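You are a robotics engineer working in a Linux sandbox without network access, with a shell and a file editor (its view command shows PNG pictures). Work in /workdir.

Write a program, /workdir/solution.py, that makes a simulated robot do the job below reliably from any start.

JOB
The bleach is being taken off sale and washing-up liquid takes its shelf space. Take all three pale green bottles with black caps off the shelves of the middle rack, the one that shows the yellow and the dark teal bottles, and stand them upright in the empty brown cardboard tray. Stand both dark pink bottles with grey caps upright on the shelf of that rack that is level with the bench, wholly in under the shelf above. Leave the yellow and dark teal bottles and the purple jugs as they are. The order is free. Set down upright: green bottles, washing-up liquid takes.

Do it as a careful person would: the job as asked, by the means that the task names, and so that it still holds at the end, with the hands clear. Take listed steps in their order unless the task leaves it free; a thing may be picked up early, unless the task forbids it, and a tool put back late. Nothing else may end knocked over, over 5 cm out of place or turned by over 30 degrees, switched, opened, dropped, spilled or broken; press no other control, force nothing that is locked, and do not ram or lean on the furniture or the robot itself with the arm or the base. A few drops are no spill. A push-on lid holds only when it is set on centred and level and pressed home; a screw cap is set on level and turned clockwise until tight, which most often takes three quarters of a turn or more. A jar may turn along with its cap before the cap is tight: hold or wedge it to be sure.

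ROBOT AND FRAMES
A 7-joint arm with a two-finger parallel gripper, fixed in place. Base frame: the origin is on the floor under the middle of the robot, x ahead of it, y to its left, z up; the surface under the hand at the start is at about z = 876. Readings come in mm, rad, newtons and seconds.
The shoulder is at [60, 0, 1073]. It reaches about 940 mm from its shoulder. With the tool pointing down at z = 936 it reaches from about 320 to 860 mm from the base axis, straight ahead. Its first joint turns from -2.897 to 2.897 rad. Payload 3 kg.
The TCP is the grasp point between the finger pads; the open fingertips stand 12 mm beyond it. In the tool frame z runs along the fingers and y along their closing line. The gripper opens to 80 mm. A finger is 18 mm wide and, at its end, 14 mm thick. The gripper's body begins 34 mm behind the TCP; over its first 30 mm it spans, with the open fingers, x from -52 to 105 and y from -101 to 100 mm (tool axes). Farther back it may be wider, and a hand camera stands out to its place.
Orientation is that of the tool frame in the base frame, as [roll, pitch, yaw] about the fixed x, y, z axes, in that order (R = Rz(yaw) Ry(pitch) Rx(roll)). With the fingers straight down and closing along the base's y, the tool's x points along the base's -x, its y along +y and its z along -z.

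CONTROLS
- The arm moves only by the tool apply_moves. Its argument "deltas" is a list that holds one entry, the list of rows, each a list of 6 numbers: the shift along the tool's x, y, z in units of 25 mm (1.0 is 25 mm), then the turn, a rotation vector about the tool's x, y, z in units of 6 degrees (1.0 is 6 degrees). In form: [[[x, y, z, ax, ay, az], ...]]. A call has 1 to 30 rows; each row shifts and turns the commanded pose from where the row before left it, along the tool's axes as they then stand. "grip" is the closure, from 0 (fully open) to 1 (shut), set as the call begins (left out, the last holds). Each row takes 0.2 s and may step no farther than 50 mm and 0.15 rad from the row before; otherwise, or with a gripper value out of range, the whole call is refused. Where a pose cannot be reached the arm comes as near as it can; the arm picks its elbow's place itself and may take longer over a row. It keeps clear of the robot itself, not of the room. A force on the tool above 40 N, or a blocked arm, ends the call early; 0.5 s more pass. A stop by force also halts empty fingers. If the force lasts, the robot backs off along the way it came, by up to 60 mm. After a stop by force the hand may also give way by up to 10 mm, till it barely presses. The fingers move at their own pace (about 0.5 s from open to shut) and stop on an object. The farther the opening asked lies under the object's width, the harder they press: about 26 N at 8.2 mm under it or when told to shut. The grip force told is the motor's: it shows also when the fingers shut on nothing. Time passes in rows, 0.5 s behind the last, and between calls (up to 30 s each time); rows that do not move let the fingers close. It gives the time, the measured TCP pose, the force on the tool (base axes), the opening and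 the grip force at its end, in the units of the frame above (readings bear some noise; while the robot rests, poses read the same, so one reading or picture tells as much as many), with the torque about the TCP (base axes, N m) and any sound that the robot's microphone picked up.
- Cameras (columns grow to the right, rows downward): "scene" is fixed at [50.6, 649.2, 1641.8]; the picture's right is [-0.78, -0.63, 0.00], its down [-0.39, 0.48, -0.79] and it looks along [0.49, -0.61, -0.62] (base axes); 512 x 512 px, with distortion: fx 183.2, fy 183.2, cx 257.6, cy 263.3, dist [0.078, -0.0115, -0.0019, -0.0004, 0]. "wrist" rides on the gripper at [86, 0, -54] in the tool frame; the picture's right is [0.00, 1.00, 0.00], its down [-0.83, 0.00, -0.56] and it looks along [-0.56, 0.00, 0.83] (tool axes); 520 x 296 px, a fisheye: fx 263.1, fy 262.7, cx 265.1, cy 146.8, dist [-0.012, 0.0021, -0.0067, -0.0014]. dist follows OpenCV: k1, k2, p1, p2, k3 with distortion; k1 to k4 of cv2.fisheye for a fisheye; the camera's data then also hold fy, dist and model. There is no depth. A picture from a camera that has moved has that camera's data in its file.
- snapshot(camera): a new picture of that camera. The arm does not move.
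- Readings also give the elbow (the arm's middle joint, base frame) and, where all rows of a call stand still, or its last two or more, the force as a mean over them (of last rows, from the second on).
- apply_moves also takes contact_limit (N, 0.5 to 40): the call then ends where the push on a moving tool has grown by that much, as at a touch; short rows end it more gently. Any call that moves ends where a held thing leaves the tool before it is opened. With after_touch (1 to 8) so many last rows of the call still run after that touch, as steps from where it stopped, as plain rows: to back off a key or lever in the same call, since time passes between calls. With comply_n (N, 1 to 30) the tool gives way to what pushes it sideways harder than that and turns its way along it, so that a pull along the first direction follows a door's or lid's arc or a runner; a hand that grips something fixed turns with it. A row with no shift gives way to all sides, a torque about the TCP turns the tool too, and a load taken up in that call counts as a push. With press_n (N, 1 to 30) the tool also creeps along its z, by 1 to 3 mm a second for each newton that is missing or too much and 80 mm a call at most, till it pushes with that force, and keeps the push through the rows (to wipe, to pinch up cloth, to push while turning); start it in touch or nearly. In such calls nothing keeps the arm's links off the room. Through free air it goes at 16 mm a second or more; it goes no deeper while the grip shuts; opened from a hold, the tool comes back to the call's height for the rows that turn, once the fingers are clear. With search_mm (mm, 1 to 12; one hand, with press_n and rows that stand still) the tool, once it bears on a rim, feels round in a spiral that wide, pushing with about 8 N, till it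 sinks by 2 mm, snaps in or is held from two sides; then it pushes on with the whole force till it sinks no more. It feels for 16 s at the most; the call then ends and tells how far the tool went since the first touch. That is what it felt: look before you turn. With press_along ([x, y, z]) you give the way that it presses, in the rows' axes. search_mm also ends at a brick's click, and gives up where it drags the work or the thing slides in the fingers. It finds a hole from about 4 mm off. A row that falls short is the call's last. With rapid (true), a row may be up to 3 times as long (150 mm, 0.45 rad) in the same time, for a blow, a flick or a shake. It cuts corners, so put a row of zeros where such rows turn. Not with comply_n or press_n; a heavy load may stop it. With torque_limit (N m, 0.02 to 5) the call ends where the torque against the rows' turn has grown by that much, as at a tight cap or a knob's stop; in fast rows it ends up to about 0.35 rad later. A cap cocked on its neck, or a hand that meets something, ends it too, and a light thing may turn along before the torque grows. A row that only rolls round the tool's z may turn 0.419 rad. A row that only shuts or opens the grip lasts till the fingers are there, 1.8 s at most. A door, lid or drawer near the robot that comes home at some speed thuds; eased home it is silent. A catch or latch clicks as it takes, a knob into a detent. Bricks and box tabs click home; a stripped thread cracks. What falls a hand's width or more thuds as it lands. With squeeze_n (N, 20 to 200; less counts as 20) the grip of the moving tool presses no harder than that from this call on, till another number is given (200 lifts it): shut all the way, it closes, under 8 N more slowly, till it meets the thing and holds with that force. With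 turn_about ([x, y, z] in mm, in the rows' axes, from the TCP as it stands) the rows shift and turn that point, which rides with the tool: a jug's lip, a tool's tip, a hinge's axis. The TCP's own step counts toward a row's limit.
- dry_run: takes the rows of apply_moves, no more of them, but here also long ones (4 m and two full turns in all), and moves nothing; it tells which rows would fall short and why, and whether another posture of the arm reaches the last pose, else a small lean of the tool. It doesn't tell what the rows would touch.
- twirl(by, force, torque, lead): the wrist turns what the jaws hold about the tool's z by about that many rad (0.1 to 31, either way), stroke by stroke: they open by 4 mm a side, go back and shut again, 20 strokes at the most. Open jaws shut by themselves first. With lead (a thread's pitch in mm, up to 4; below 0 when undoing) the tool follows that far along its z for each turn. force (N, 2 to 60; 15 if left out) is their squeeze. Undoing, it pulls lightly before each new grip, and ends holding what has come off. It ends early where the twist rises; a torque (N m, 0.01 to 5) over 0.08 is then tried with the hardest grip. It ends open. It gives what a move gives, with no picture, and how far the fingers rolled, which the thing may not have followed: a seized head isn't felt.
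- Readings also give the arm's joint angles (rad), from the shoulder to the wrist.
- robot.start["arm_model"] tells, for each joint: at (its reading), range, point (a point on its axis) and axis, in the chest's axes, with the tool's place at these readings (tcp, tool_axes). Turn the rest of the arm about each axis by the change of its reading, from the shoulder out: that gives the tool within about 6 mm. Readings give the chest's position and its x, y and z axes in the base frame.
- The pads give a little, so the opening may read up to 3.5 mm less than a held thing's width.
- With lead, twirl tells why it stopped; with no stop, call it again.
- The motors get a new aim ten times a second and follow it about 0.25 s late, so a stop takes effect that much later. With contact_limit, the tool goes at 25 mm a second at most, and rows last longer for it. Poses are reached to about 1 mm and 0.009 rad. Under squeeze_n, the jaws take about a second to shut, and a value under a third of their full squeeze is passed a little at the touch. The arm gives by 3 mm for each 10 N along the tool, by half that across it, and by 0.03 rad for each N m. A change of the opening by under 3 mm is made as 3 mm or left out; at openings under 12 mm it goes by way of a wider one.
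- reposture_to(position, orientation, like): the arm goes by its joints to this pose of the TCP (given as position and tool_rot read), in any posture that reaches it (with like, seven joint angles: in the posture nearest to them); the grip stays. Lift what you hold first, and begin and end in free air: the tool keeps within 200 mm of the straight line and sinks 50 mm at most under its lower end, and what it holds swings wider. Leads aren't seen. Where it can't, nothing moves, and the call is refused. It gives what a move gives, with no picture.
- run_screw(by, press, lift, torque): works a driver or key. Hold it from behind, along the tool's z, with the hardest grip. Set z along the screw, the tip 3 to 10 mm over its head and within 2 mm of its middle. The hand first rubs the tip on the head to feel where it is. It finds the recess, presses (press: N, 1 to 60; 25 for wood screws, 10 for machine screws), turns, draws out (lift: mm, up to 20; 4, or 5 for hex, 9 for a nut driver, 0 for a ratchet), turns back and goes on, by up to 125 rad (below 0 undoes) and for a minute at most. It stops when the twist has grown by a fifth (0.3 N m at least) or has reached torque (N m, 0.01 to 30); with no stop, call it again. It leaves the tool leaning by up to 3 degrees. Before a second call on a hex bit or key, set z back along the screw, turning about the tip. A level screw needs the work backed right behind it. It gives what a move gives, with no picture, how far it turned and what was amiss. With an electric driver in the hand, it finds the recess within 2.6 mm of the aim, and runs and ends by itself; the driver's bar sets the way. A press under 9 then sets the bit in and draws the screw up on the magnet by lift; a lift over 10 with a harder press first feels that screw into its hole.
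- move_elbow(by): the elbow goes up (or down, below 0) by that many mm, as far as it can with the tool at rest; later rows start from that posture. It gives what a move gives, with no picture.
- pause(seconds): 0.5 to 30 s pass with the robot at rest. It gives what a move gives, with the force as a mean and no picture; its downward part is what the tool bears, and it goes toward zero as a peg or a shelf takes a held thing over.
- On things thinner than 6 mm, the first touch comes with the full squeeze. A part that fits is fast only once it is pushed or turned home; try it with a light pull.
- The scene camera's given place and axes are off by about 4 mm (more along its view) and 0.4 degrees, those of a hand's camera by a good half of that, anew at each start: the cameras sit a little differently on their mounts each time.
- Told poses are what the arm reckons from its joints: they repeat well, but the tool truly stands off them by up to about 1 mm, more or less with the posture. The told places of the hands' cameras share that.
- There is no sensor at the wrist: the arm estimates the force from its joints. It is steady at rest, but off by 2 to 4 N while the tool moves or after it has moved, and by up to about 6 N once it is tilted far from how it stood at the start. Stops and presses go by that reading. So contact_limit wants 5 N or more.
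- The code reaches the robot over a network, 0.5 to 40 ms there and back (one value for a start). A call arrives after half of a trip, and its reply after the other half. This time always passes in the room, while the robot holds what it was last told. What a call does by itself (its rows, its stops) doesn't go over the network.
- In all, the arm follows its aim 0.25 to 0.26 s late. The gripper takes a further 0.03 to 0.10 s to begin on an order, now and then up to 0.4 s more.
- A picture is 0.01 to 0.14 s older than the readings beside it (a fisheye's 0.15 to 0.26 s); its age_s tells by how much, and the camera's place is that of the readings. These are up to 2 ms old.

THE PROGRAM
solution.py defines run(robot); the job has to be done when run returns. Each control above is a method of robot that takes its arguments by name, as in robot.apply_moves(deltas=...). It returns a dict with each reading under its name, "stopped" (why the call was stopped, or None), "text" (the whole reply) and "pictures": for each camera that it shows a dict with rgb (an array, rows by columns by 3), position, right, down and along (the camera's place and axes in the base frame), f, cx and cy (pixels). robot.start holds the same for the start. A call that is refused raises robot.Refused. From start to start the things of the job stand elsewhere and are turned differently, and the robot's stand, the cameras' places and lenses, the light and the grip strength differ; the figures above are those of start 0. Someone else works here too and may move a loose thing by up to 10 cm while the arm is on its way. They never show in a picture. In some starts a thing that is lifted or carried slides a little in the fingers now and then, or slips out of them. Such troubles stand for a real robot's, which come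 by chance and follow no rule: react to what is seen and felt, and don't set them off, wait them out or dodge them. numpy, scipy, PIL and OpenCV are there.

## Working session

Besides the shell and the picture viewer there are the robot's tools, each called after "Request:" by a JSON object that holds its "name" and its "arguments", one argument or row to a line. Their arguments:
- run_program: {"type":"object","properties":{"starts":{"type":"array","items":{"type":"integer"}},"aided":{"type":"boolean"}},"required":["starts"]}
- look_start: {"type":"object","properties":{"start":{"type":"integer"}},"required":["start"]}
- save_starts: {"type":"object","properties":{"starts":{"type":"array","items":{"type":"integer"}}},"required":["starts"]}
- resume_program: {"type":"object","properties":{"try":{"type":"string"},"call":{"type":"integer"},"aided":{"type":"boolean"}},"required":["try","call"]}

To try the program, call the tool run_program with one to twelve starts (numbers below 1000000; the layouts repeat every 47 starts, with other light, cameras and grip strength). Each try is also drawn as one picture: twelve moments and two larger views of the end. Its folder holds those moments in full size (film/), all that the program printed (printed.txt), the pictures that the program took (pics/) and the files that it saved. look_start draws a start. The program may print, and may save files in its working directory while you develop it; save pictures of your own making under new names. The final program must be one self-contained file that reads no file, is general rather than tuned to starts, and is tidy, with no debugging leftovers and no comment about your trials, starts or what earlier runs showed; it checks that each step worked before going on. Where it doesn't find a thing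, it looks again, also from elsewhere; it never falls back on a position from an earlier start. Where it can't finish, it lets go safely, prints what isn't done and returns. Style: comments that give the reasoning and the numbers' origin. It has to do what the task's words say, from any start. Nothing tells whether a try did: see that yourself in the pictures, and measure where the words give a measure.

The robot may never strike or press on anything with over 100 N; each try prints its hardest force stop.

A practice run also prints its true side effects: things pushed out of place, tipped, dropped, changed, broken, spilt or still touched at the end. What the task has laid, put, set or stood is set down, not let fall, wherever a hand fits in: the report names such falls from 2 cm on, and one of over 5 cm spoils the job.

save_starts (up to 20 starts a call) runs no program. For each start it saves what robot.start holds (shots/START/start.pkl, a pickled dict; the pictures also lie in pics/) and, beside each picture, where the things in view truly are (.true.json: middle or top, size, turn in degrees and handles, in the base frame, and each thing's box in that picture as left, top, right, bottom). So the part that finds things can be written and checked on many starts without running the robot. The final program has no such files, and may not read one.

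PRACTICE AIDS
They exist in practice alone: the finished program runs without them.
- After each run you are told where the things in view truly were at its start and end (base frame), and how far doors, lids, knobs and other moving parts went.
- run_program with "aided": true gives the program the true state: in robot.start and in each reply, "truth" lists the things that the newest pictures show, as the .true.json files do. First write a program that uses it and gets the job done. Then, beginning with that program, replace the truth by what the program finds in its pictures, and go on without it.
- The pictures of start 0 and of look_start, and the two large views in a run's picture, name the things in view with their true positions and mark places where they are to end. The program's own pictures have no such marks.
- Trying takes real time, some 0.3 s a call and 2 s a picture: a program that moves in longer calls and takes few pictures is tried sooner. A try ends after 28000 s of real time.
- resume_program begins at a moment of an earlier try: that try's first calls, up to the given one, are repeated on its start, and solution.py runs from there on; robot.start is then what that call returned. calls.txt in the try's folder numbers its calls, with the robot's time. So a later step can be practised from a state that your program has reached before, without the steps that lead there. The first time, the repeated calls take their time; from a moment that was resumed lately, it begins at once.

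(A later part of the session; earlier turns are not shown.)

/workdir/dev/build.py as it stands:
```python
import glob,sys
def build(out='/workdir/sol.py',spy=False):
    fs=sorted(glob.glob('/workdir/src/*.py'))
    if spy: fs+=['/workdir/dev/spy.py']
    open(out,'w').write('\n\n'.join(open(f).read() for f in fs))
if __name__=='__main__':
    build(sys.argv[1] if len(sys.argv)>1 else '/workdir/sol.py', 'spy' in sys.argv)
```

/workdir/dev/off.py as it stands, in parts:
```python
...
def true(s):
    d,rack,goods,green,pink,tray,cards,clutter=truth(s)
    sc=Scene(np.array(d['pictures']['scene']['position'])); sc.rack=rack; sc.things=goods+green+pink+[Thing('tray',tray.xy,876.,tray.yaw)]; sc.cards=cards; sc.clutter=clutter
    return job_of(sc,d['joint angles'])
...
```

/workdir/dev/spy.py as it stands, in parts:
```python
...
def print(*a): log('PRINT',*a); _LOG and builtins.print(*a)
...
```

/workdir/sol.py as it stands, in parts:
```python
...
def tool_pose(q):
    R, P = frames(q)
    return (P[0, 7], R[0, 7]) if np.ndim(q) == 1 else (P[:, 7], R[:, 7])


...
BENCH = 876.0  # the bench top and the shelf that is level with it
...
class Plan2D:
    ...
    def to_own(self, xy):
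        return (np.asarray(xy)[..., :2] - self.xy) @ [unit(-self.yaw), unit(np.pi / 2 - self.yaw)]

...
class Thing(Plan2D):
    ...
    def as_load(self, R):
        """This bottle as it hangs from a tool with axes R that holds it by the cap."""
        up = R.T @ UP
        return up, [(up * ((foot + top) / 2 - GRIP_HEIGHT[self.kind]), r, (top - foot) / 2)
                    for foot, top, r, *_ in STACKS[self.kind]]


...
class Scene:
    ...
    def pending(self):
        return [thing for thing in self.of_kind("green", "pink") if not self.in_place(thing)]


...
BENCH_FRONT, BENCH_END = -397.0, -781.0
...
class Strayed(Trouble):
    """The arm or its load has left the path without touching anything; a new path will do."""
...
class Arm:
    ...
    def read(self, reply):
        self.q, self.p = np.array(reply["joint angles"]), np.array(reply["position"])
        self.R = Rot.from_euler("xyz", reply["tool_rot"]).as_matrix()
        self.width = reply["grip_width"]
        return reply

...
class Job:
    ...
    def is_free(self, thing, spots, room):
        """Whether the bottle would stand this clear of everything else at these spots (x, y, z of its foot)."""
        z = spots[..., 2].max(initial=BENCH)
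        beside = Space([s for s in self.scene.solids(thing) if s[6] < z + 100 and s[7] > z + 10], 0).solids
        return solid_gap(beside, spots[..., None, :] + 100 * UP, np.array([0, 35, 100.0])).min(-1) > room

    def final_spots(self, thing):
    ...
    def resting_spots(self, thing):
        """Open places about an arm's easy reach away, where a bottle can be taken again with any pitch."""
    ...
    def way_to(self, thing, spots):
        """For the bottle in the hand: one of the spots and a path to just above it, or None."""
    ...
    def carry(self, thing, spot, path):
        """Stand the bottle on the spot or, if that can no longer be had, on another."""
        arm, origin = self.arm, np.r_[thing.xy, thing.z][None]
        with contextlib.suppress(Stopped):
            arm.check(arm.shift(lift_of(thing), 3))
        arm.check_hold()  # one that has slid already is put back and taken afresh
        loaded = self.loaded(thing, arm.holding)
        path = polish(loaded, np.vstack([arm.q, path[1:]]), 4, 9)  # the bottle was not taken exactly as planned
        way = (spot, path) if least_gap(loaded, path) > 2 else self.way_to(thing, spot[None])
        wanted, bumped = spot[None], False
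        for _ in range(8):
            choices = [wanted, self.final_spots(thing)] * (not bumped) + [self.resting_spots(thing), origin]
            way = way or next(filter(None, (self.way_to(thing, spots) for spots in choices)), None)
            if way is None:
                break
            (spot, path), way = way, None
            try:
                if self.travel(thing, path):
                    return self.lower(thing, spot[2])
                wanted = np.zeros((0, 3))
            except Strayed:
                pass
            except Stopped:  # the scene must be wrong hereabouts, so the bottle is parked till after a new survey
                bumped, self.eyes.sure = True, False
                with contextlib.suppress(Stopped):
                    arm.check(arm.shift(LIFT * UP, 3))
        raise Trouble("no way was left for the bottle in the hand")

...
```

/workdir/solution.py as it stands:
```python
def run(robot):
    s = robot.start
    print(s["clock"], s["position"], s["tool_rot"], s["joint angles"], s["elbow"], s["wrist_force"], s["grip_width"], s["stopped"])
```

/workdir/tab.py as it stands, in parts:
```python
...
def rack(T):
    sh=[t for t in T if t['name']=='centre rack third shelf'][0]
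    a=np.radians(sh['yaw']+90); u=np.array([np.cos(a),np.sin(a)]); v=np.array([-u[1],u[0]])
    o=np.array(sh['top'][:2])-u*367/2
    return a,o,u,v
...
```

Request:
{"name": "resume_program", "arguments": {
  "try": "runs/045_start49023",
  "call": 186
}}

```text
start 49023: the program ran to its end; ended at 333 s after 0 calls; force stops 0; side effects: bleach/cap is still touched; picture: runs/053_start49023/film.png
truly, at the start (base frame, mm): bleach bottle middle [754.0, 530.0, 976.0], turned -83.0 degrees; tray top [95.0, 545.0, 880.0], turned -147.0 degrees; bleach bottle middle [472.0, 815.0, 976.0], turned 139.0 degrees; bleach bottle middle [406.0, 658.0, 1350.0], turned -110.0 degrees; washing-up liquid bottle middle [437.0, 331.0, 982.0], turned -84.0 degrees; centre rack third shelf top [384.0, 830.0, 876.0], turned -45.0 degrees; washing-up liquid bottle middle [17.0, 830.0, 982.0], turned -146.0 degrees
truly, at the end (base frame, mm): bleach bottle middle [453.0, 418.0, 1062.0], turned -113.0 degrees; tray top [95.0, 545.0, 880.0], turned -147.0 degrees; bleach bottle middle [67.0, 592.0, 980.0], turned 70.0 degrees; bleach bottle middle [406.0, 658.0, 1350.0], turned -110.0 degrees; washing-up liquid bottle middle [437.0, 331.0, 982.0], turned -84.0 degrees; washing-up liquid bottle middle [17.0, 830.0, 982.0], turned -146.0 degrees; bleach cap middle [450.0, 418.0, 1157.0], turned -113.0 degrees; price card middle [545.0, 397.0, 1215.0], turned -45.0 degrees; washing-up liquid cap middle [437.0, 331.0, 1084.0], turned -84.0 degrees; floor cleaner jug middle [538.0, 491.0, 1371.0], turned -53.0 degrees; floor cleaner jug middle [423.0, 632.0, 997.0], turned -53.0 degrees; sponge middle [350.0, 477.0, 892.0]; spray bottle trigger middle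 [649.0, 178.0, 1101.0], turned to -0.0 degrees (shut 0.0, open 20.0); floor cleaner cap middle [534.0, 495.0, 1489.0], turned -53.0 degrees; floor cleaner jug middle [686.0, 636.0, 1371.0], turned -49.0 degrees; bleach cap middle [406.0, 658.0, 1446.0], turned -110.0 degrees
truly, parts that move: spray bottle trigger turns from 0 (shut) to 20 (open) degrees: -0 at the start, -0 to -0 on the way, -0 at the end
332.8 [450.7, 417.8, 1159.4] [-3.14, 1.396, 2.546] [-0.735, -0.661, 1.665, 2.007, -0.812, 1.185, 1.93] [-34.1, 195.1, 1318.2] [-2.1, 2.3, -4.9] 29.1 None
```

Request:
{"name": "resume_program", "arguments": {
  "try": "runs/045_start49023",
  "call": 187
}}

```text
start 49023: the program ran to its end; ended at 335 s after 0 calls; force stops 0; side effects: bleach/cap is still touched; picture: runs/054_start49023/film.png
truly, at the start (base frame, mm): bleach bottle middle [754.0, 530.0, 976.0], turned -83.0 degrees; tray top [95.0, 545.0, 880.0], turned -147.0 degrees; bleach bottle middle [472.0, 815.0, 976.0], turned 139.0 degrees; bleach bottle middle [406.0, 658.0, 1350.0], turned -110.0 degrees; washing-up liquid bottle middle [437.0, 331.0, 982.0], turned -84.0 degrees; centre rack third shelf top [384.0, 830.0, 876.0], turned -45.0 degrees; washing-up liquid bottle middle [17.0, 830.0, 982.0], turned -146.0 degrees
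truly, at the end (base frame, mm): bleach bottle middle [454.0, 416.0, 1064.0], turned -110.0 degrees; tray top [95.0, 545.0, 880.0], turned -147.0 degrees; bleach bottle middle [67.0, 592.0, 980.0], turned 70.0 degrees; bleach bottle middle [406.0, 658.0, 1350.0], turned -110.0 degrees; washing-up liquid bottle middle [437.0, 331.0, 982.0], turned -84.0 degrees; washing-up liquid bottle middle [17.0, 830.0, 982.0], turned -146.0 degrees; bleach cap middle [452.0, 416.0, 1159.0], turned -110.0 degrees; price card middle [545.0, 397.0, 1215.0], turned -45.0 degrees; washing-up liquid cap middle [437.0, 331.0, 1084.0], turned -84.0 degrees; floor cleaner jug middle [538.0, 491.0, 1371.0], turned -53.0 degrees; floor cleaner jug middle [423.0, 632.0, 997.0], turned -53.0 degrees; sponge middle [350.0, 477.0, 892.0]; spray bottle trigger middle [649.0, 178.0, 1101.0], turned to -0.0 degrees (shut 0.0, open 20.0); floor cleaner cap middle [534.0, 495.0, 1489.0], turned -53.0 degrees; floor cleaner jug middle [686.0, 636.0, 1371.0], turned -49.0 degrees; bleach cap middle [406.0, 658.0, 1446.0], turned -110.0 degrees
truly, parts that move: spray bottle trigger turns from 0 (shut) to 20 (open) degrees: -0 at the start, -0 to -0 on the way, -0 at the end
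334.9 [452.6, 415.5, 1161.5] [-3.126, 1.395, 2.611] [-0.689, -0.641, 1.623, 2.049, -0.855, 1.131, 1.937] [-36.1, 186.1, 1324.2] [-1.6, 3.5, -4.9] 29.1 None
```

Request:
{"name": "resume_program", "arguments": {
  "try": "runs/045_start49023",
  "call": 188
}}

```text
start 49023: the program ran to its end; ended at 336 s after 0 calls; force stops 0; side effects: bleach/cap is still touched; picture: runs/055_start49023/film.png
truly, at the start (base frame, mm): bleach bottle middle [754.0, 530.0, 976.0], turned -83.0 degrees; tray top [95.0, 545.0, 880.0], turned -147.0 degrees; bleach bottle middle [472.0, 815.0, 976.0], turned 139.0 degrees; bleach bottle middle [406.0, 658.0, 1350.0], turned -110.0 degrees; washing-up liquid bottle middle [437.0, 331.0, 982.0], turned -84.0 degrees; centre rack third shelf top [384.0, 830.0, 876.0], turned -45.0 degrees; washing-up liquid bottle middle [17.0, 830.0, 982.0], turned -146.0 degrees
truly, at the end (base frame, mm): bleach bottle middle [455.0, 415.0, 1064.0], turned -110.0 degrees; tray top [95.0, 545.0, 880.0], turned -147.0 degrees; bleach bottle middle [67.0, 592.0, 980.0], turned 70.0 degrees; bleach bottle middle [406.0, 658.0, 1350.0], turned -110.0 degrees; washing-up liquid bottle middle [437.0, 331.0, 982.0], turned -84.0 degrees; washing-up liquid bottle middle [17.0, 830.0, 982.0], turned -146.0 degrees; bleach cap middle [453.0, 415.0, 1159.0], turned -110.0 degrees; price card middle [545.0, 397.0, 1215.0], turned -45.0 degrees; washing-up liquid cap middle [437.0, 331.0, 1084.0], turned -84.0 degrees; floor cleaner jug middle [538.0, 491.0, 1371.0], turned -53.0 degrees; floor cleaner jug middle [423.0, 632.0, 997.0], turned -53.0 degrees; sponge middle [350.0, 477.0, 892.0]; spray bottle trigger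 middle [649.0, 178.0, 1101.0], turned to -0.0 degrees (shut 0.0, open 20.0); floor cleaner cap middle [534.0, 495.0, 1489.0], turned -53.0 degrees; floor cleaner jug middle [686.0, 636.0, 1371.0], turned -49.0 degrees; bleach cap middle [406.0, 658.0, 1446.0], turned -110.0 degrees
truly, parts that move: spray bottle trigger turns from 0 (shut) to 20 (open) degrees: -0 at the start, -0 to -0 on the way, -0 at the end
335.7 [453.4, 414.9, 1161.4] [-3.126, 1.396, 2.611] [-0.693, -0.623, 1.63, 2.047, -0.873, 1.14, 1.948] [-32.1, 184.1, 1327.2] [-1.9, 4.6, -5.0] 29.1 None
```

Request:
{"name": "resume_program", "arguments": {
  "try": "runs/045_start49023",
  "call": 196
}}

```text
start 49023: the program ran to its end; ended at 345 s after 0 calls; force stops 0; side effects: bleach/cap is still touched; picture: runs/056_start49023/film.png
truly, at the start (base frame, mm): bleach bottle middle [754.0, 530.0, 976.0], turned -83.0 degrees; tray top [95.0, 545.0, 880.0], turned -147.0 degrees; bleach bottle middle [472.0, 815.0, 976.0], turned 139.0 degrees; bleach bottle middle [406.0, 658.0, 1350.0], turned -110.0 degrees; washing-up liquid bottle middle [437.0, 331.0, 982.0], turned -84.0 degrees; centre rack third shelf top [384.0, 830.0, 876.0], turned -45.0 degrees; washing-up liquid bottle middle [17.0, 830.0, 982.0], turned -146.0 degrees
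truly, at the end (base frame, mm): bleach bottle middle [457.0, 411.0, 1069.0], turned -103.0 degrees; tray top [95.0, 545.0, 880.0], turned -147.0 degrees; bleach bottle middle [67.0, 592.0, 980.0], turned 70.0 degrees; bleach bottle middle [406.0, 658.0, 1350.0], turned -110.0 degrees; washing-up liquid bottle middle [437.0, 331.0, 982.0], turned -84.0 degrees; washing-up liquid bottle middle [17.0, 830.0, 982.0], turned -146.0 degrees; bleach cap middle [455.0, 411.0, 1164.0], turned -103.0 degrees; price card middle [545.0, 397.0, 1215.0], turned -45.0 degrees; washing-up liquid cap middle [437.0, 331.0, 1084.0], turned -84.0 degrees; floor cleaner jug middle [538.0, 491.0, 1371.0], turned -53.0 degrees; floor cleaner jug middle [423.0, 632.0, 997.0], turned -53.0 degrees; sponge middle [350.0, 477.0, 892.0]; spray bottle trigger middle [649.0, 178.0, 1101.0], turned to -0.0 degrees (shut 0.0, open 20.0); floor cleaner cap middle [534.0, 495.0, 1489.0], turned -53.0 degrees; floor cleaner jug middle [686.0, 636.0, 1371.0], turned -49.0 degrees; bleach cap middle [406.0, 658.0, 1446.0], turned -110.0 degrees
truly, parts that move: spray bottle trigger turns from 0 (shut) to 20 (open) degrees: -0 at the start, -0 to -0 on the way, -0 at the end
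345.3 [455.6, 411.1, 1166.3] [-3.129, 1.396, 2.723] [-0.585, -0.538, 1.536, 2.128, -1.019, 1.056, 1.993] [-27.1, 157.1, 1346.2] [-1.1, 2.5, -4.2] 29.1 None
```

```bash
cd /workdir && export OMP_NUM_THREADS=1 && python3 - <<'EOF'
def sub(f,a,b):
    s=open(f).read(); assert s.count(a)==1,(f,a,s.count(a)); open(f,'w').write(s.replace(a,b))
sub('src/f_job.py','''        for _ in range(8):
            choices = [wanted, self.final_spots(thing)] * (not bumped) + [self.resting_spots(thing), origin]
''','''        for attempt in range(28):
            choices = [self.resting_spots(thing), origin]
            if attempt >= 20:  # it is getting nowhere, so it is parked, best of all right where it is
                below = np.r_[arm.p[:2], BENCH][None]
                on_bench = self.scene.rack.to_own(below)[:, 0] > BENCH_FRONT + 50
                choices.insert(0, below[on_bench & self.is_free(thing, below, 15)])
            elif not bumped:
                choices = [wanted, self.final_spots(thing)] + choices
''')
EOF
python3 dev/build.py sol.py; cat > /tmp/t14.py <<'EOF'
import sys; sys.path[:0]=['/workdir','/workdir/dev']
from off import *
j=true(2); sc=j.scene
th=[t for t in sc.pending() if t.kind=='green' and t.xy[0]>700][0]
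q=np.array([-0.585, -0.538, 1.536, 2.128, -1.019, 1.056, 1.993]); a=j.arm; a.q=q; a.p,a.R=tool_pose(q); a.holding=th.as_load(a.R)
a.check=lambda r:None; a.shift=lambda *x,**k:None; a.check_hold=lambda:None
n=[0]
def travel(t,path):
    n[0]+=1
    if n[0]<=20: raise Strayed('x')
    print('attempt',n[0],'to',tool_pose(path[-1])[0],len(path)); return True
j.travel=travel; j.lower=lambda t,z:print('lower',z)
spot=j.final_spots(th)[0]; w=j.way_to(th,j.final_spots(th)); j.carry(th,*w)
EOF
python3 /tmp/t14.py; python3 dev/build.py solution.py; cp solution.py dev/solution_v5.py; rm -rf src_bak11; cp -r src src_bak11; awk 'length>120' solution.py | wc -l; python3 -c "
import random; r=random.SystemRandom(); print([r.randrange(1000,1000000) for _ in range(12)])"
```

```text
attempt 21 to [ 539.9  488.9 1098. ] 164
lower 876.0
0
[506603, 811353, 472325, 988408, 923116, 846035, 81505, 775354, 324670, 170233, 992403, 745015]
```

Request:
{"name": "run_program", "arguments": {
  "starts": [506603,811353,472325,988408,923116,846035,81505,775354,324670,170233,992403,745015]
}}

```text
start 506603: the program ran to its end; ended at 615 s after 349 calls; force stops 0; side effects: none; picture: runs/057_start506603/film.png
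truly, at the start (base frame, mm): bleach bottle middle [371.0, -623.0, 976.0], turned -112.0 degrees; tray top [356.0, -40.0, 880.0], turned -138.0 degrees; bleach bottle middle [733.0, -433.0, 976.0], turned 51.0 degrees; bleach bottle middle [636.0, -260.0, 1350.0], turned 10.0 degrees; washing-up liquid bottle middle [197.0, -438.0, 982.0], turned -142.0 degrees; centre rack third shelf top [759.0, -314.0, 876.0], turned -135.0 degrees; washing-up liquid bottle middle [560.0, 200.0, 982.0], turned 2.0 degrees; price card middle [399.0, -402.0, 1583.0], turned -135.0 degrees; floor cleaner cap middle [424.0, -464.0, 1489.0], turned -143.0 degrees; floor cleaner jug middle [420.0, -467.0, 1371.0], turned -143.0 degrees; price card middle [327.0, -474.0, 1215.0], turned -135.0 degrees; lavender washing powder box middle [391.0, -462.0, 1713.0], turned -135.0 degrees; lemon washing powder box middle [503.0, -347.0, 1713.0], turned -134.0 degrees; washing-up liquid cap middle [197.0, -438.0, 1084.0], turned -142.0 degrees; bleach cap middle [636.0, -260.0, 1446.0], turned 10.0 degrees
truly, at the end (base frame, mm): bleach bottle middle [327.0, -9.0, 980.0], turned -178.0 degrees; bleach bottle middle [252.0, -73.0, 980.0], turned -129.0 degrees; bleach bottle middle [316.0, -147.0, 980.0], turned 115.0 degrees; washing-up liquid bottle middle [684.0, -238.0, 982.0], turned -75.0 degrees; centre rack third shelf top [759.0, -314.0, 876.0], turned -135.0 degrees; washing-up liquid bottle middle [466.0, -451.0, 982.0], turned -126.0 degrees; price card middle [399.0, -402.0, 1583.0], turned -135.0 degrees; floor cleaner cap middle [424.0, -464.0, 1489.0], turned -143.0 degrees; floor cleaner jug middle [420.0, -467.0, 1371.0], turned -143.0 degrees; lavender washing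 powder box middle [391.0, -462.0, 1713.0], turned -135.0 degrees; lemon washing powder box middle [503.0, -347.0, 1713.0], turned -134.0 degrees; price card middle [327.0, -474.0, 1215.0], turned -135.0 degrees; lemon washing powder box middle [613.0, -240.0, 1713.0], turned -135.0 degrees; floor cleaner cap middle [569.0, -612.0, 1489.0], turned -139.0 degrees; floor cleaner jug middle [565.0, -615.0, 1371.0], turned -139.0 degrees; floor cleaner cap middle [723.0, -474.0, 1489.0], turned -139.0 degrees
truly, parts that move: spray bottle trigger turns from 0 (shut) to 20 (open) degrees: -0 at the start, -0 to -0 on the way, -0 at the end
Done: all five bottles are seen in their places.

start 811353: the program ran to its end; ended at 721 s after 451 calls; force stops 0; side effects: none; picture: runs/057_start811353/film.png
truly, at the start (base frame, mm): bleach bottle middle [761.0, -393.0, 976.0], turned -118.0 degrees; tray top [503.0, 22.0, 880.0], turned -171.0 degrees; bleach bottle middle [756.0, 58.0, 976.0], turned 51.0 degrees; bleach bottle middle [749.0, -211.0, 1350.0], turned 117.0 degrees; washing-up liquid bottle middle [349.0, -249.0, 982.0], turned -16.0 degrees; centre rack third shelf top [859.0, 14.0, 876.0], turned -90.0 degrees; washing-up liquid bottle middle [350.0, 253.0, 982.0], turned 33.0 degrees; price card middle [666.0, 231.0, 1583.0], turned -90.0 degrees; bathroom cleaner cap middle [731.0, 116.0, 1475.0], turned -88.0 degrees; washing-up liquid cap middle [350.0, 253.0, 1084.0], turned 33.0 degrees; bathroom cleaner bottle middle [731.0, 116.0, 1363.0], turned -88.0 degrees; toilet cleaner cap middle [722.0, 274.0, 1444.0], turned -93.0 degrees
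truly, at the end (base frame, mm): bleach bottle middle [510.0, -24.0, 980.0], turned -179.0 degrees; bleach bottle middle [590.0, 83.0, 980.0], turned 13.0 degrees; bleach bottle middle [497.0, 64.0, 980.0], turned 165.0 degrees; washing-up liquid bottle middle [749.0, 39.0, 983.0], turned -42.0 degrees; centre rack third shelf top [859.0, 14.0, 876.0], turned -90.0 degrees; washing-up liquid bottle middle [748.0, -286.0, 983.0], turned -53.0 degrees; price card middle [666.0, -302.0, 1583.0], turned -90.0 degrees; floor cleaner cap middle [728.0, -328.0, 1489.0], turned -98.0 degrees; floor cleaner jug middle [727.0, -334.0, 1371.0], turned -98.0 degrees; lavender washing powder box middle [703.0, -350.0, 1713.0], turned -91.0 degrees; lemon washing powder box middle [701.0, -190.0, 1713.0], turned -89.0 degrees; price card middle [666.0, -405.0, 1215.0], turned -90.0 degrees; lemon washing powder box middle [703.0, -36.0, 1713.0], turned -90.0 degrees; floor cleaner cap middle [935.0, -330.0, 1489.0], turned -94.0 degrees; floor cleaner jug middle [935.0, -336.0, 1371.0], turned -94.0 degrees
truly, parts that move: spray bottle trigger turns from 0 (shut) to 20 (open) degrees: -0 at the start, -0 to -0 on the way, -0 at the end
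Looking again: a bottle slipped out of the fingers.
Done: all five bottles are seen in their places.

start 472325: the simulator could not run this start; take another

start 988408: the program ran to its end; ended at 862 s after 485 calls; force stops 0; side effects: none; picture: runs/057_start988408/film.png
truly, at the start (base frame, mm): bleach bottle middle [752.0, 511.0, 976.0], turned 105.0 degrees; tray top [340.0, 350.0, 880.0], turned 55.0 degrees; bleach bottle middle [677.0, 593.0, 976.0], turned 100.0 degrees; bleach bottle middle [617.0, 529.0, 1350.0], turned 24.0 degrees; washing-up liquid bottle middle [443.0, 128.0, 982.0], turned 153.0 degrees; centre rack third shelf top [597.0, 617.0, 876.0], turned -45.0 degrees; washing-up liquid bottle middle [25.0, 433.0, 982.0], turned -108.0 degrees; washing-up liquid cap middle [443.0, 128.0, 1084.0], turned 153.0 degrees; price card middle [685.0, 258.0, 1583.0], turned -45.0 degrees
truly, at the end (base frame, mm): bleach bottle middle [248.0, 291.0, 980.0], turned -134.0 degrees; tray top [340.0, 350.0, 880.0], turned 55.0 degrees; bleach bottle middle [302.0, 372.0, 980.0], turned -116.0 degrees; bleach bottle middle [432.0, 402.0, 980.0], turned 88.0 degrees; washing-up liquid bottle middle [737.0, 325.0, 982.0], turned 77.0 degrees; centre rack third shelf top [597.0, 617.0, 876.0], turned -45.0 degrees; washing-up liquid bottle middle [487.0, 572.0, 982.0], turned 78.0 degrees; price card middle [685.0, 258.0, 1583.0], turned -45.0 degrees; floor cleaner cap middle [747.0, 283.0, 1489.0], turned -53.0 degrees; floor cleaner jug middle [750.0, 278.0, 1371.0], turned -53.0 degrees; lavender washing powder box middle [745.0, 250.0, 1713.0], turned -45.0 degrees; lemon washing powder box middle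 [630.0, 361.0, 1713.0], turned -44.0 degrees; price card middle [757.0, 185.0, 1215.0], turned -45.0 degrees; lemon washing powder box middle [523.0, 472.0, 1713.0], turned -45.0 degrees; floor cleaner cap middle [894.0, 428.0, 1489.0], turned -49.0 degrees; floor cleaner jug middle [898.0, 424.0, 1371.0], turned -49.0 degrees
truly, parts that move: spray bottle trigger turns from 0 (shut) to 20 (open) degrees: -0 at the start, -0 to -0 on the way, -0 at the end
Done: all five bottles are seen in their places.

start 923116: the program ran to its end; ended at 966 s after 543 calls; force stops 0; side effects: none; picture: runs/057_start923116/film.png
truly, at the start (base frame, mm): bleach bottle middle [638.0, -657.0, 976.0], turned -40.0 degrees; tray top [463.0, -36.0, 880.0], turned 66.0 degrees; bleach bottle middle [653.0, -507.0, 976.0], turned 157.0 degrees; bleach bottle middle [747.0, -385.0, 1350.0], turned -86.0 degrees; washing-up liquid bottle middle [126.0, -455.0, 982.0], turned -94.0 degrees; centre rack third shelf top [759.0, -385.0, 876.0], turned -135.0 degrees; washing-up liquid bottle middle [812.0, 176.0, 982.0], turned -49.0 degrees
truly, at the end (base frame, mm): bleach bottle middle [458.0, 73.0, 980.0], turned 56.0 degrees; bleach bottle middle [546.0, 35.0, 980.0], turned 158.0 degrees; bleach bottle middle [420.0, -22.0, 980.0], turned 1.0 degrees; washing-up liquid bottle middle [472.0, -523.0, 982.0], turned -79.0 degrees; centre rack third shelf top [759.0, -385.0, 876.0], turned -135.0 degrees; washing-up liquid bottle middle [717.0, -274.0, 982.0], turned -89.0 degrees; price card middle [399.0, -473.0, 1583.0], turned -135.0 degrees; floor cleaner cap middle [424.0, -534.0, 1489.0], turned -143.0 degrees; floor cleaner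 jug middle [420.0, -538.0, 1371.0], turned -143.0 degrees; lavender washing powder box middle [391.0, -532.0, 1713.0], turned -135.0 degrees; lemon washing powder box middle [503.0, -418.0, 1713.0], turned -134.0 degrees; price card middle [327.0, -545.0, 1215.0], turned -135.0 degrees; lemon washing powder box middle [613.0, -310.0, 1713.0], turned -135.0 degrees; floor cleaner cap middle [569.0, -682.0, 1489.0], turned -139.0 degrees; floor cleaner jug middle [565.0, -686.0, 1371.0], turned -139.0 degrees; floor cleaner cap middle [723.0, -544.0, 1489.0], turned -139.0 degrees
truly, parts that move: spray bottle trigger turns from 0 (shut) to 20 (open) degrees: -0 at the start, -0 to -0 on the way, -0 at the end
Looking again: something seems to have been moved.
Done: all five bottles are seen in their places.

start 846035: the program ran to its end; ended at 668 s after 400 calls; force stops 0; side effects: none; picture: runs/057_start846035/film.png
truly, at the start (base frame, mm): bleach bottle middle [818.0, -151.0, 976.0], turned 132.0 degrees; tray top [300.0, 262.0, 880.0], turned 63.0 degrees; bleach bottle middle [798.0, 137.0, 976.0], turned 48.0 degrees; bleach bottle middle [748.0, 124.0, 1350.0], turned 70.0 degrees; washing-up liquid bottle middle [293.0, -430.0, 982.0], turned -13.0 degrees; centre rack third shelf top [759.0, 215.0, 876.0], turned -90.0 degrees; washing-up liquid bottle middle [437.0, 686.0, 982.0], turned 5.0 degrees; bathroom cleaner cap middle [631.0, 316.0, 1475.0], turned -88.0 degrees; bathroom cleaner bottle middle [631.0, 316.0, 1363.0], turned -88.0 degrees; lemon washing powder box middle [603.0, 164.0, 1713.0], turned -90.0 degrees; price card middle [566.0, 431.0, 1583.0], turned -90.0 degrees; lemon washing powder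 box middle [601.0, 10.0, 1713.0], turned -89.0 degrees; bleach cap middle [748.0, 124.0, 1446.0], turned 70.0 degrees; lemon washing powder box middle [601.0, 318.0, 1713.0], turned -90.0 degrees; floor cleaner cap middle [628.0, -128.0, 1489.0], turned -98.0 degrees; floor cleaner jug middle [627.0, -133.0, 1371.0], turned -98.0 degrees
truly, at the end (base frame, mm): bleach bottle middle [266.0, 288.0, 980.0], turned 15.0 degrees; bleach bottle middle [350.0, 242.0, 980.0], turned -25.0 degrees; bleach bottle middle [302.0, 155.0, 980.0], turned -172.0 degrees; washing-up liquid bottle middle [653.0, -86.0, 983.0], turned 3.0 degrees; centre rack third shelf top [759.0, 215.0, 876.0], turned -90.0 degrees; washing-up liquid bottle middle [655.0, 263.0, 983.0], turned -61.0 degrees; price card middle [566.0, -102.0, 1583.0], turned -90.0 degrees; floor cleaner cap middle [628.0, -128.0, 1489.0], turned -98.0 degrees; floor cleaner jug middle [627.0, -133.0, 1371.0], turned -98.0 degrees; lavender washing powder box middle [603.0, -150.0, 1713.0], turned -90.0 degrees; lemon washing powder box middle [601.0, 10.0, 1713.0], turned -89.0 degrees; price card middle [566.0, -205.0, 1215.0], turned -90.0 degrees; lemon washing powder box middle [603.0, 164.0, 1713.0], turned -90.0 degrees; floor cleaner cap middle [835.0, -130.0, 1489.0], turned -94.0 degrees; floor cleaner jug middle [835.0, -135.0, 1371.0], turned -94.0 degrees; floor cleaner cap middle [846.0, 76.0, 1489.0], turned -94.0 degrees
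truly, parts that move: spray bottle trigger turns from 0 (shut) to 20 (open) degrees: -0 at the start, -0 to -0 on the way, -0 at the end
Done: all five bottles are seen in their places.

start 81505: the program ran to its end; ended at 511 s after 318 calls; force stops 0; side effects: none; picture: runs/057_start81505/film.png
truly, at the start (base frame, mm): bleach bottle middle [897.0, -286.0, 976.0], turned -91.0 degrees; tray top [553.0, 17.0, 880.0], turned 2.0 degrees; bleach bottle middle [800.0, 24.0, 976.0], turned -172.0 degrees; bleach bottle middle [760.0, -98.0, 1350.0], turned -28.0 degrees; washing-up liquid bottle middle [379.0, -296.0, 982.0], turned -88.0 degrees; centre rack third shelf top [909.0, 65.0, 876.0], turned -90.0 degrees; washing-up liquid bottle middle [507.0, 192.0, 982.0], turned -13.0 degrees
truly, at the end (base frame, mm): bleach bottle middle [645.0, -21.0, 980.0], turned -51.0 degrees; tray top [553.0, 17.0, 880.0], turned 2.0 degrees; bleach bottle middle [461.0, -29.0, 980.0], turned 127.0 degrees; bleach bottle middle [644.0, 71.0, 980.0], turned -40.0 degrees; washing-up liquid bottle middle [804.0, 115.0, 983.0], turned -84.0 degrees; centre rack third shelf top [909.0, 65.0, 876.0], turned -90.0 degrees; washing-up liquid bottle middle [799.0, -235.0, 982.0], turned -100.0 degrees; price card middle [716.0, -252.0, 1583.0], turned -90.0 degrees; floor cleaner cap middle [778.0, -278.0, 1489.0], turned -98.0 degrees; floor cleaner jug middle [777.0, -283.0, 1371.0], turned -98.0 degrees; lavender washing powder box middle [753.0, -300.0, 1713.0], turned -90.0 degrees; lemon washing powder box middle [751.0, -140.0, 1713.0], turned -89.0 degrees; price card middle [716.0, -355.0, 1215.0], turned -90.0 degrees; lemon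 washing powder box middle [753.0, 14.0, 1713.0], turned -90.0 degrees; floor cleaner cap middle [985.0, -280.0, 1489.0], turned -94.0 degrees; floor cleaner jug middle [985.0, -285.0, 1371.0], turned -94.0 degrees
truly, parts that move: spray bottle trigger turns from 0 (shut) to 20 (open) degrees: -0 at the start, -0 to -0 on the way, -0 at the end
Done: all five bottles are seen in their places.

start 775354: the simulator could not run this start; take another

start 324670: the program ran to its end; ended at 929 s after 554 calls; force stops 0; side effects: none; picture: runs/057_start324670/film.png
truly, at the start (base frame, mm): bleach bottle middle [739.0, 506.0, 976.0], turned 101.0 degrees; tray top [136.0, 421.0, 880.0], turned 32.0 degrees; bleach bottle middle [475.0, 684.0, 976.0], turned -46.0 degrees; bleach bottle middle [383.0, 581.0, 1350.0], turned 22.0 degrees; washing-up liquid bottle middle [363.0, 139.0, 982.0], turned -118.0 degrees; centre rack third shelf top [455.0, 688.0, 876.0], turned -45.0 degrees; washing-up liquid bottle middle [116.0, 706.0, 982.0], turned 140.0 degrees; bleach cap middle [383.0, 581.0, 1446.0], turned 22.0 degrees; bathroom cleaner cap middle [293.0, 670.0, 1475.0], turned -43.0 degrees; bathroom cleaner bottle middle [293.0, 670.0, 1363.0], turned -43.0 degrees; price card middle [166.0, 705.0, 1583.0], turned -45.0 degrees; lemon washing powder box middle [381.0, 542.0, 1713.0], turned -45.0 degrees; price card middle [543.0, 328.0, 1583.0], turned -45.0 degrees; lemon washing powder box middle [271.0, 650.0, 1713.0], turned -45.0 degrees; lemon washing powder box middle [489.0, 432.0, 1713.0], turned -44.0 degrees
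truly, at the end (base frame, mm): bleach bottle middle [159.0, 379.0, 980.0], turned -179.0 degrees; bleach bottle middle [107.0, 460.0, 980.0], turned -121.0 degrees; bleach bottle middle [242.0, 435.0, 980.0], turned 74.0 degrees; washing-up liquid bottle middle [598.0, 400.0, 982.0], turned 167.0 degrees; centre rack third shelf top [455.0, 688.0, 876.0], turned -45.0 degrees; washing-up liquid bottle middle [349.0, 649.0, 982.0], turned 93.0 degrees; price card middle [543.0, 328.0, 1583.0], turned -45.0 degrees; floor cleaner cap middle [605.0, 354.0, 1489.0], turned -53.0 degrees; floor cleaner jug middle [609.0, 349.0, 1371.0], turned -53.0 degrees; lavender washing powder box middle [603.0, 320.0, 1713.0], turned -45.0 degrees; lemon washing powder box middle [489.0, 432.0, 1713.0], turned -44.0 degrees; price card middle [616.0, 256.0, 1215.0], turned -45.0 degrees; lemon washing powder box middle [381.0, 542.0, 1713.0], turned -45.0 degrees; floor cleaner cap middle [753.0, 499.0, 1489.0], turned -49.0 degrees; floor cleaner jug middle [757.0, 494.0, 1371.0], turned -49.0 degrees; floor cleaner cap middle [615.0, 652.0, 1489.0], turned -49.0 degrees
truly, parts that move: spray bottle trigger turns from 0 (shut) to 20 (open) degrees: -0 at the start, -0 to -0 on the way, -0 at the end
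Done: all five bottles are seen in their places.

start 170233: the program ran to its end; ended at 878 s after 521 calls; force stops 0; side effects: none; picture: runs/057_start170233/film.png
truly, at the start (base frame, mm): bleach bottle middle [764.0, 431.0, 976.0], turned -150.0 degrees; tray top [346.0, 338.0, 880.0], turned -2.0 degrees; bleach bottle middle [581.0, 608.0, 976.0], turned 177.0 degrees; bleach bottle middle [664.0, 327.0, 1350.0], turned -157.0 degrees; washing-up liquid bottle middle [672.0, -52.0, 982.0], turned -80.0 degrees; centre rack third shelf top [632.0, 582.0, 876.0], turned -45.0 degrees; washing-up liquid bottle middle [163.0, 609.0, 982.0], turned -123.0 degrees; price card middle [343.0, 599.0, 1583.0], turned -45.0 degrees; bathroom cleaner cap middle [470.0, 564.0, 1475.0], turned -43.0 degrees; lemon washing powder box middle [448.0, 544.0, 1713.0], turned -45.0 degrees; bathroom cleaner bottle middle [470.0, 564.0, 1363.0], turned -43.0 degrees; toilet cleaner cap middle [352.0, 669.0, 1444.0], turned -48.0 degrees; lemon washing powder box middle [558.0, 436.0, 1713.0], turned -45.0 degrees
truly, at the end (base frame, mm): bleach bottle middle [344.0, 293.0, 980.0], turned -31.0 degrees; bleach bottle middle [442.0, 289.0, 980.0], turned -110.0 degrees; bleach bottle middle [253.0, 388.0, 980.0], turned -10.0 degrees; washing-up liquid bottle middle [768.0, 299.0, 982.0], turned -64.0 degrees; centre rack third shelf top [632.0, 582.0, 876.0], turned -45.0 degrees; washing-up liquid bottle middle [521.0, 540.0, 982.0], turned 148.0 degrees; price card middle [720.0, 222.0, 1583.0], turned -45.0 degrees; floor cleaner cap middle [782.0, 247.0, 1489.0], turned -53.0 degrees; floor cleaner jug middle [785.0, 243.0, 1371.0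], turned -53.0 degrees; lavender washing powder box middle [780.0, 214.0, 1713.0], turned -45.0 degrees; lemon washing powder box middle [665.0, 326.0, 1713.0], turned -44.0 degrees; price card middle [793.0, 150.0, 1215.0], turned -45.0 degrees; lemon washing powder box middle [558.0, 436.0, 1713.0], turned -45.0 degrees; floor cleaner cap middle [930.0, 392.0, 1489.0], turned -49.0 degrees; floor cleaner jug middle [933.0, 388.0, 1371.0], turned -49.0 degrees
truly, parts that move: spray bottle trigger turns from 0 (shut) to 20 (open) degrees: -0 at the start, -0 to -0 on the way, -0 at the end
Done: all five bottles are seen in their places.

start 992403: the program ran to its end; ended at 920 s after 494 calls; force stops 0; side effects: none; picture: runs/057_start992403/film.png
truly, at the start (base frame, mm): bleach bottle middle [752.0, 511.0, 976.0], turned 105.0 degrees; tray top [340.0, 350.0, 880.0], turned 55.0 degrees; bleach bottle middle [677.0, 593.0, 976.0], turned 100.0 degrees; bleach bottle middle [617.0, 529.0, 1350.0], turned 24.0 degrees; washing-up liquid bottle middle [443.0, 128.0, 982.0], turned 153.0 degrees; centre rack third shelf top [597.0, 617.0, 876.0], turned -45.0 degrees; washing-up liquid bottle middle [25.0, 433.0, 982.0], turned -108.0 degrees; price card middle [685.0, 258.0, 1583.0], turned -45.0 degrees; washing-up liquid cap middle [443.0, 128.0, 1084.0], turned 153.0 degrees
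truly, at the end (base frame, mm): bleach bottle middle [320.0, 233.0, 980.0], turned -154.0 degrees; bleach bottle middle [353.0, 458.0, 980.0], turned -144.0 degrees; bleach bottle middle [378.0, 316.0, 980.0], turned 117.0 degrees; washing-up liquid bottle middle [737.0, 328.0, 983.0], turned 89.0 degrees; centre rack third shelf top [597.0, 617.0, 876.0], turned -45.0 degrees; washing-up liquid bottle middle [469.0, 592.0, 983.0], turned 126.0 degrees; price card middle [685.0, 258.0, 1583.0], turned -45.0 degrees; floor cleaner cap middle [747.0, 283.0, 1489.0], turned -53.0 degrees; floor cleaner jug middle [750.0, 278.0, 1371.0], turned -53.0 degrees; lavender washing powder box middle [745.0, 250.0, 1713.0], turned -45.0 degrees; lemon washing powder box middle [630.0, 361.0, 1713.0], turned -44.0 degrees; price card middle [757.0, 185.0, 1215.0], turned -45.0 degrees; lemon washing powder box middle [523.0, 472.0, 1713.0], turned -45.0 degrees; floor cleaner cap middle [894.0, 428.0, 1489.0], turned -49.0 degrees; floor cleaner jug middle [898.0, 424.0, 1371.0], turned -49.0 degrees; floor cleaner cap middle [757.0, 581.0, 1489.0], turned -49.0 degrees
truly, parts that move: spray bottle trigger turns from 0 (shut) to 20 (open) degrees: -0 at the start, -0 to -0 on the way, -0 at the end
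Done: all five bottles are seen in their places.

start 745015: the program ran to its end; ended at 593 s after 354 calls; force stops 0; side effects: none; picture: runs/057_start745015/film.png
truly, at the start (base frame, mm): bleach bottle middle [805.0, 221.0, 976.0], turned -34.0 degrees; tray top [317.0, 358.0, 880.0], turned 143.0 degrees; bleach bottle middle [589.0, 630.0, 976.0], turned -55.0 degrees; bleach bottle middle [611.0, 516.0, 1350.0], turned -94.0 degrees; washing-up liquid bottle middle [735.0, 105.0, 982.0], turned 149.0 degrees; centre rack third shelf top [597.0, 618.0, 876.0], turned -45.0 degrees; washing-up liquid bottle middle [143.0, 511.0, 982.0], turned -3.0 degrees; bathroom cleaner cap middle [434.0, 599.0, 1475.0], turned -43.0 degrees; price card middle [308.0, 635.0, 1583.0], turned -45.0 degrees; bathroom cleaner bottle middle [434.0, 599.0, 1363.0], turned -43.0 degrees; lemon washing powder box middle [522.0, 472.0, 1713.0], turned -45.0 degrees
truly, at the end (base frame, mm): bleach bottle middle [418.0, 339.0, 980.0], turned 1.0 degrees; tray top [317.0, 358.0, 880.0], turned 143.0 degrees; bleach bottle middle [267.0, 452.0, 980.0], turned 16.0 degrees; bleach bottle middle [366.0, 262.0, 980.0], turned -32.0 degrees; washing-up liquid bottle middle [734.0, 333.0, 982.0], turned 168.0 degrees; centre rack third shelf top [597.0, 618.0, 876.0], turned -45.0 degrees; washing-up liquid bottle middle [485.0, 578.0, 983.0], turned 3.0 degrees; price card middle [685.0, 258.0, 1583.0], turned -45.0 degrees; floor cleaner cap middle [747.0, 283.0, 1489.0], turned -53.0 degrees; floor cleaner jug middle [750.0, 279.0, 1371.0], turned -53.0 degrees; lavender washing powder box middle [744.0, 250.0, 1713.0], turned -45.0 degrees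; lemon washing powder box middle [630.0, 362.0, 1713.0], turned -44.0 degrees; price card middle [757.0, 185.0, 1215.0], turned -45.0 degrees; lemon washing powder box middle [522.0, 472.0, 1713.0], turned -45.0 degrees; floor cleaner cap middle [894.0, 428.0, 1489.0], turned -49.0 degrees; floor cleaner jug middle [898.0, 424.0, 1371.0], turned -49.0 degrees
truly, parts that move: spray bottle trigger turns from 0 (shut) to 20 (open) degrees: -0 at the start, -0 to -0 on the way, -0 at the end
Done: all five bottles are seen in their places.
```

```bash
cd /workdir && cmp solution.py dev/solution_v5.py && echo same && wc solution.py && python3 -m py_compile solution.py && echo compiled && ls runs | tail -15 && ls runs/057_start811353 && grep -n -i -E "open\(|pickle|truth|\.save|imwrite|start [0-9]|trial|earlier run" solution.py | head
```

```text
same
 1764 13233 96081 solution.py
compiled
052_start860321
053_start49023
054_start49023
055_start49023
056_start49023
057_start170233
057_start324670
057_start506603
057_start745015
057_start811353
057_start81505
057_start846035
057_start923116
057_start988408
057_start992403
calls.txt
film
film.png
pics
printed.txt
solution.py
```

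```bash
cd /workdir && for d in runs/057_*; do echo "== $d"; ls $d | tr '\n' ' '; echo; tail -5 $d/printed.txt; done
```

```text
== runs/057_start170233
calls.txt film film.png pics printed.txt solution.py 
Done: all five bottles are seen in their places.
== runs/057_start324670
calls.txt film film.png pics printed.txt solution.py 
Done: all five bottles are seen in their places.
== runs/057_start506603
calls.txt film film.png pics printed.txt solution.py 
Done: all five bottles are seen in their places.
== runs/057_start745015
calls.txt film film.png pics printed.txt solution.py 
Done: all five bottles are seen in their places.
== runs/057_start811353
calls.txt film film.png pics printed.txt solution.py 
Looking again: a bottle slipped out of the fingers.
Done: all five bottles are seen in their places.
== runs/057_start81505
calls.txt film film.png pics printed.txt solution.py 
Done: all five bottles are seen in their places.
== runs/057_start846035
calls.txt film film.png pics printed.txt solution.py 
Done: all five bottles are seen in their places.
== runs/057_start923116
calls.txt film film.png pics printed.txt solution.py 
Looking again: something seems to have been moved.
Done: all five bottles are seen in their places.
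== runs/057_start988408
calls.txt film film.png pics printed.txt solution.py 
Done: all five bottles are seen in their places.
== runs/057_start992403
calls.txt film film.png pics printed.txt solution.py 
Done: all five bottles are seen in their places.
```

View /workdir/runs/057_start811353/film.png

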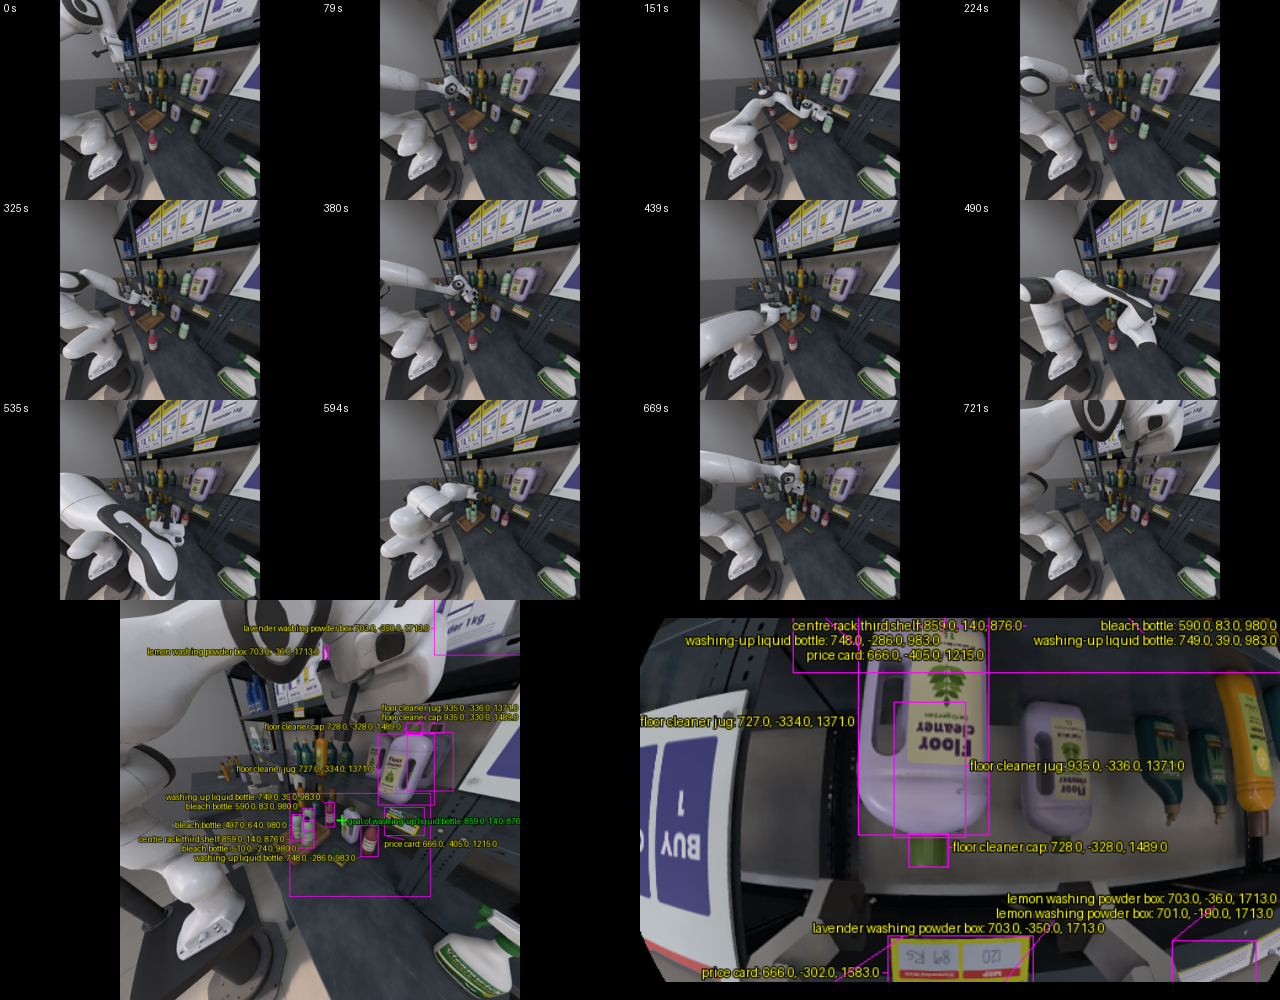

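```bash
cd /workdir && ls dev src | head -120; cat runs/057_start811353/calls.txt | head -20; ls runs/057_start811353/film
```

```text
dev:
__pycache__
again.py
aided_eyes.py
build.py
cam.py
cmp.py
data.py
ev.sh
ex.py
fake.py
kin.py
kin0.py
lg.sh
log5.pkl
moved.py
off.py
plot.py
pv.py
resurvey.py
shake.py
show.py
solp.py
solution_v2.py
solution_v3.py
solution_v3_clean.py
solution_v4.py
solution_v5.py
spy.py
t1.py
t10.py
t11.py
t12.py
t13.py
t14.py
t15.py
t16.py
t17.py
t18.py
t19.py
t2.py
t20.py
t21.py
t22.py
t23.py
t24.py
t25.py
t26.py
t27.py
t28.py
t29.py
t3.py
t30.py
t31.py
t31b.py
t32.py
t33.py
t34.py
t35.py
t36.py
t37.py
t38.py
t39.py
t4.py
t40.py
t41.py
t41b.py
t41c.py
t42.py
t43.py
t44.py
t45.py
t46.py
t47.py
t48.py
t49.py
t5.py
t50.py
t51.py
t52.py
t53.py
t54.py
t55.py
t56.py
t57.py
t58.py
t59.py
t6.py
t60.py
t61.py
t62.py
t63.py
t7.py
t8.py
t9.py
t_g2.py
t_grasp.py
t_p2.py
t_path.py
t_roll.py
track.py
truthworld.py

src:
a_arm.py
b_world.py
c_plan.py
d1_picture.py
d2_things.py
d3_eyes.py
e_hand.py
f_job.py
1 0.9 s apply_moves
2 2.0 s apply_moves
3 3.2 s apply_moves
4 6.8 s apply_moves
5 7.8 s pause
6 7.8 s snapshot
7 9.0 s apply_moves
8 11.6 s apply_moves
9 12.6 s pause
10 12.6 s snapshot
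11 13.8 s apply_moves
12 16.6 s apply_moves
13 17.6 s pause
14 17.6 s snapshot
15 18.8 s apply_moves
16 21.1 s apply_moves
17 22.0 s reposture_to
18 23.0 s reposture_to
19 24.5 s apply_moves
20 25.5 s pause
00_0s.png
01_79s.png
02_151s.png
03_224s.png
04_325s.png
05_380s.png
06_439s.png
07_490s.png
08_535s.png
09_594s.png
10_669s.png
11_721s.png
```

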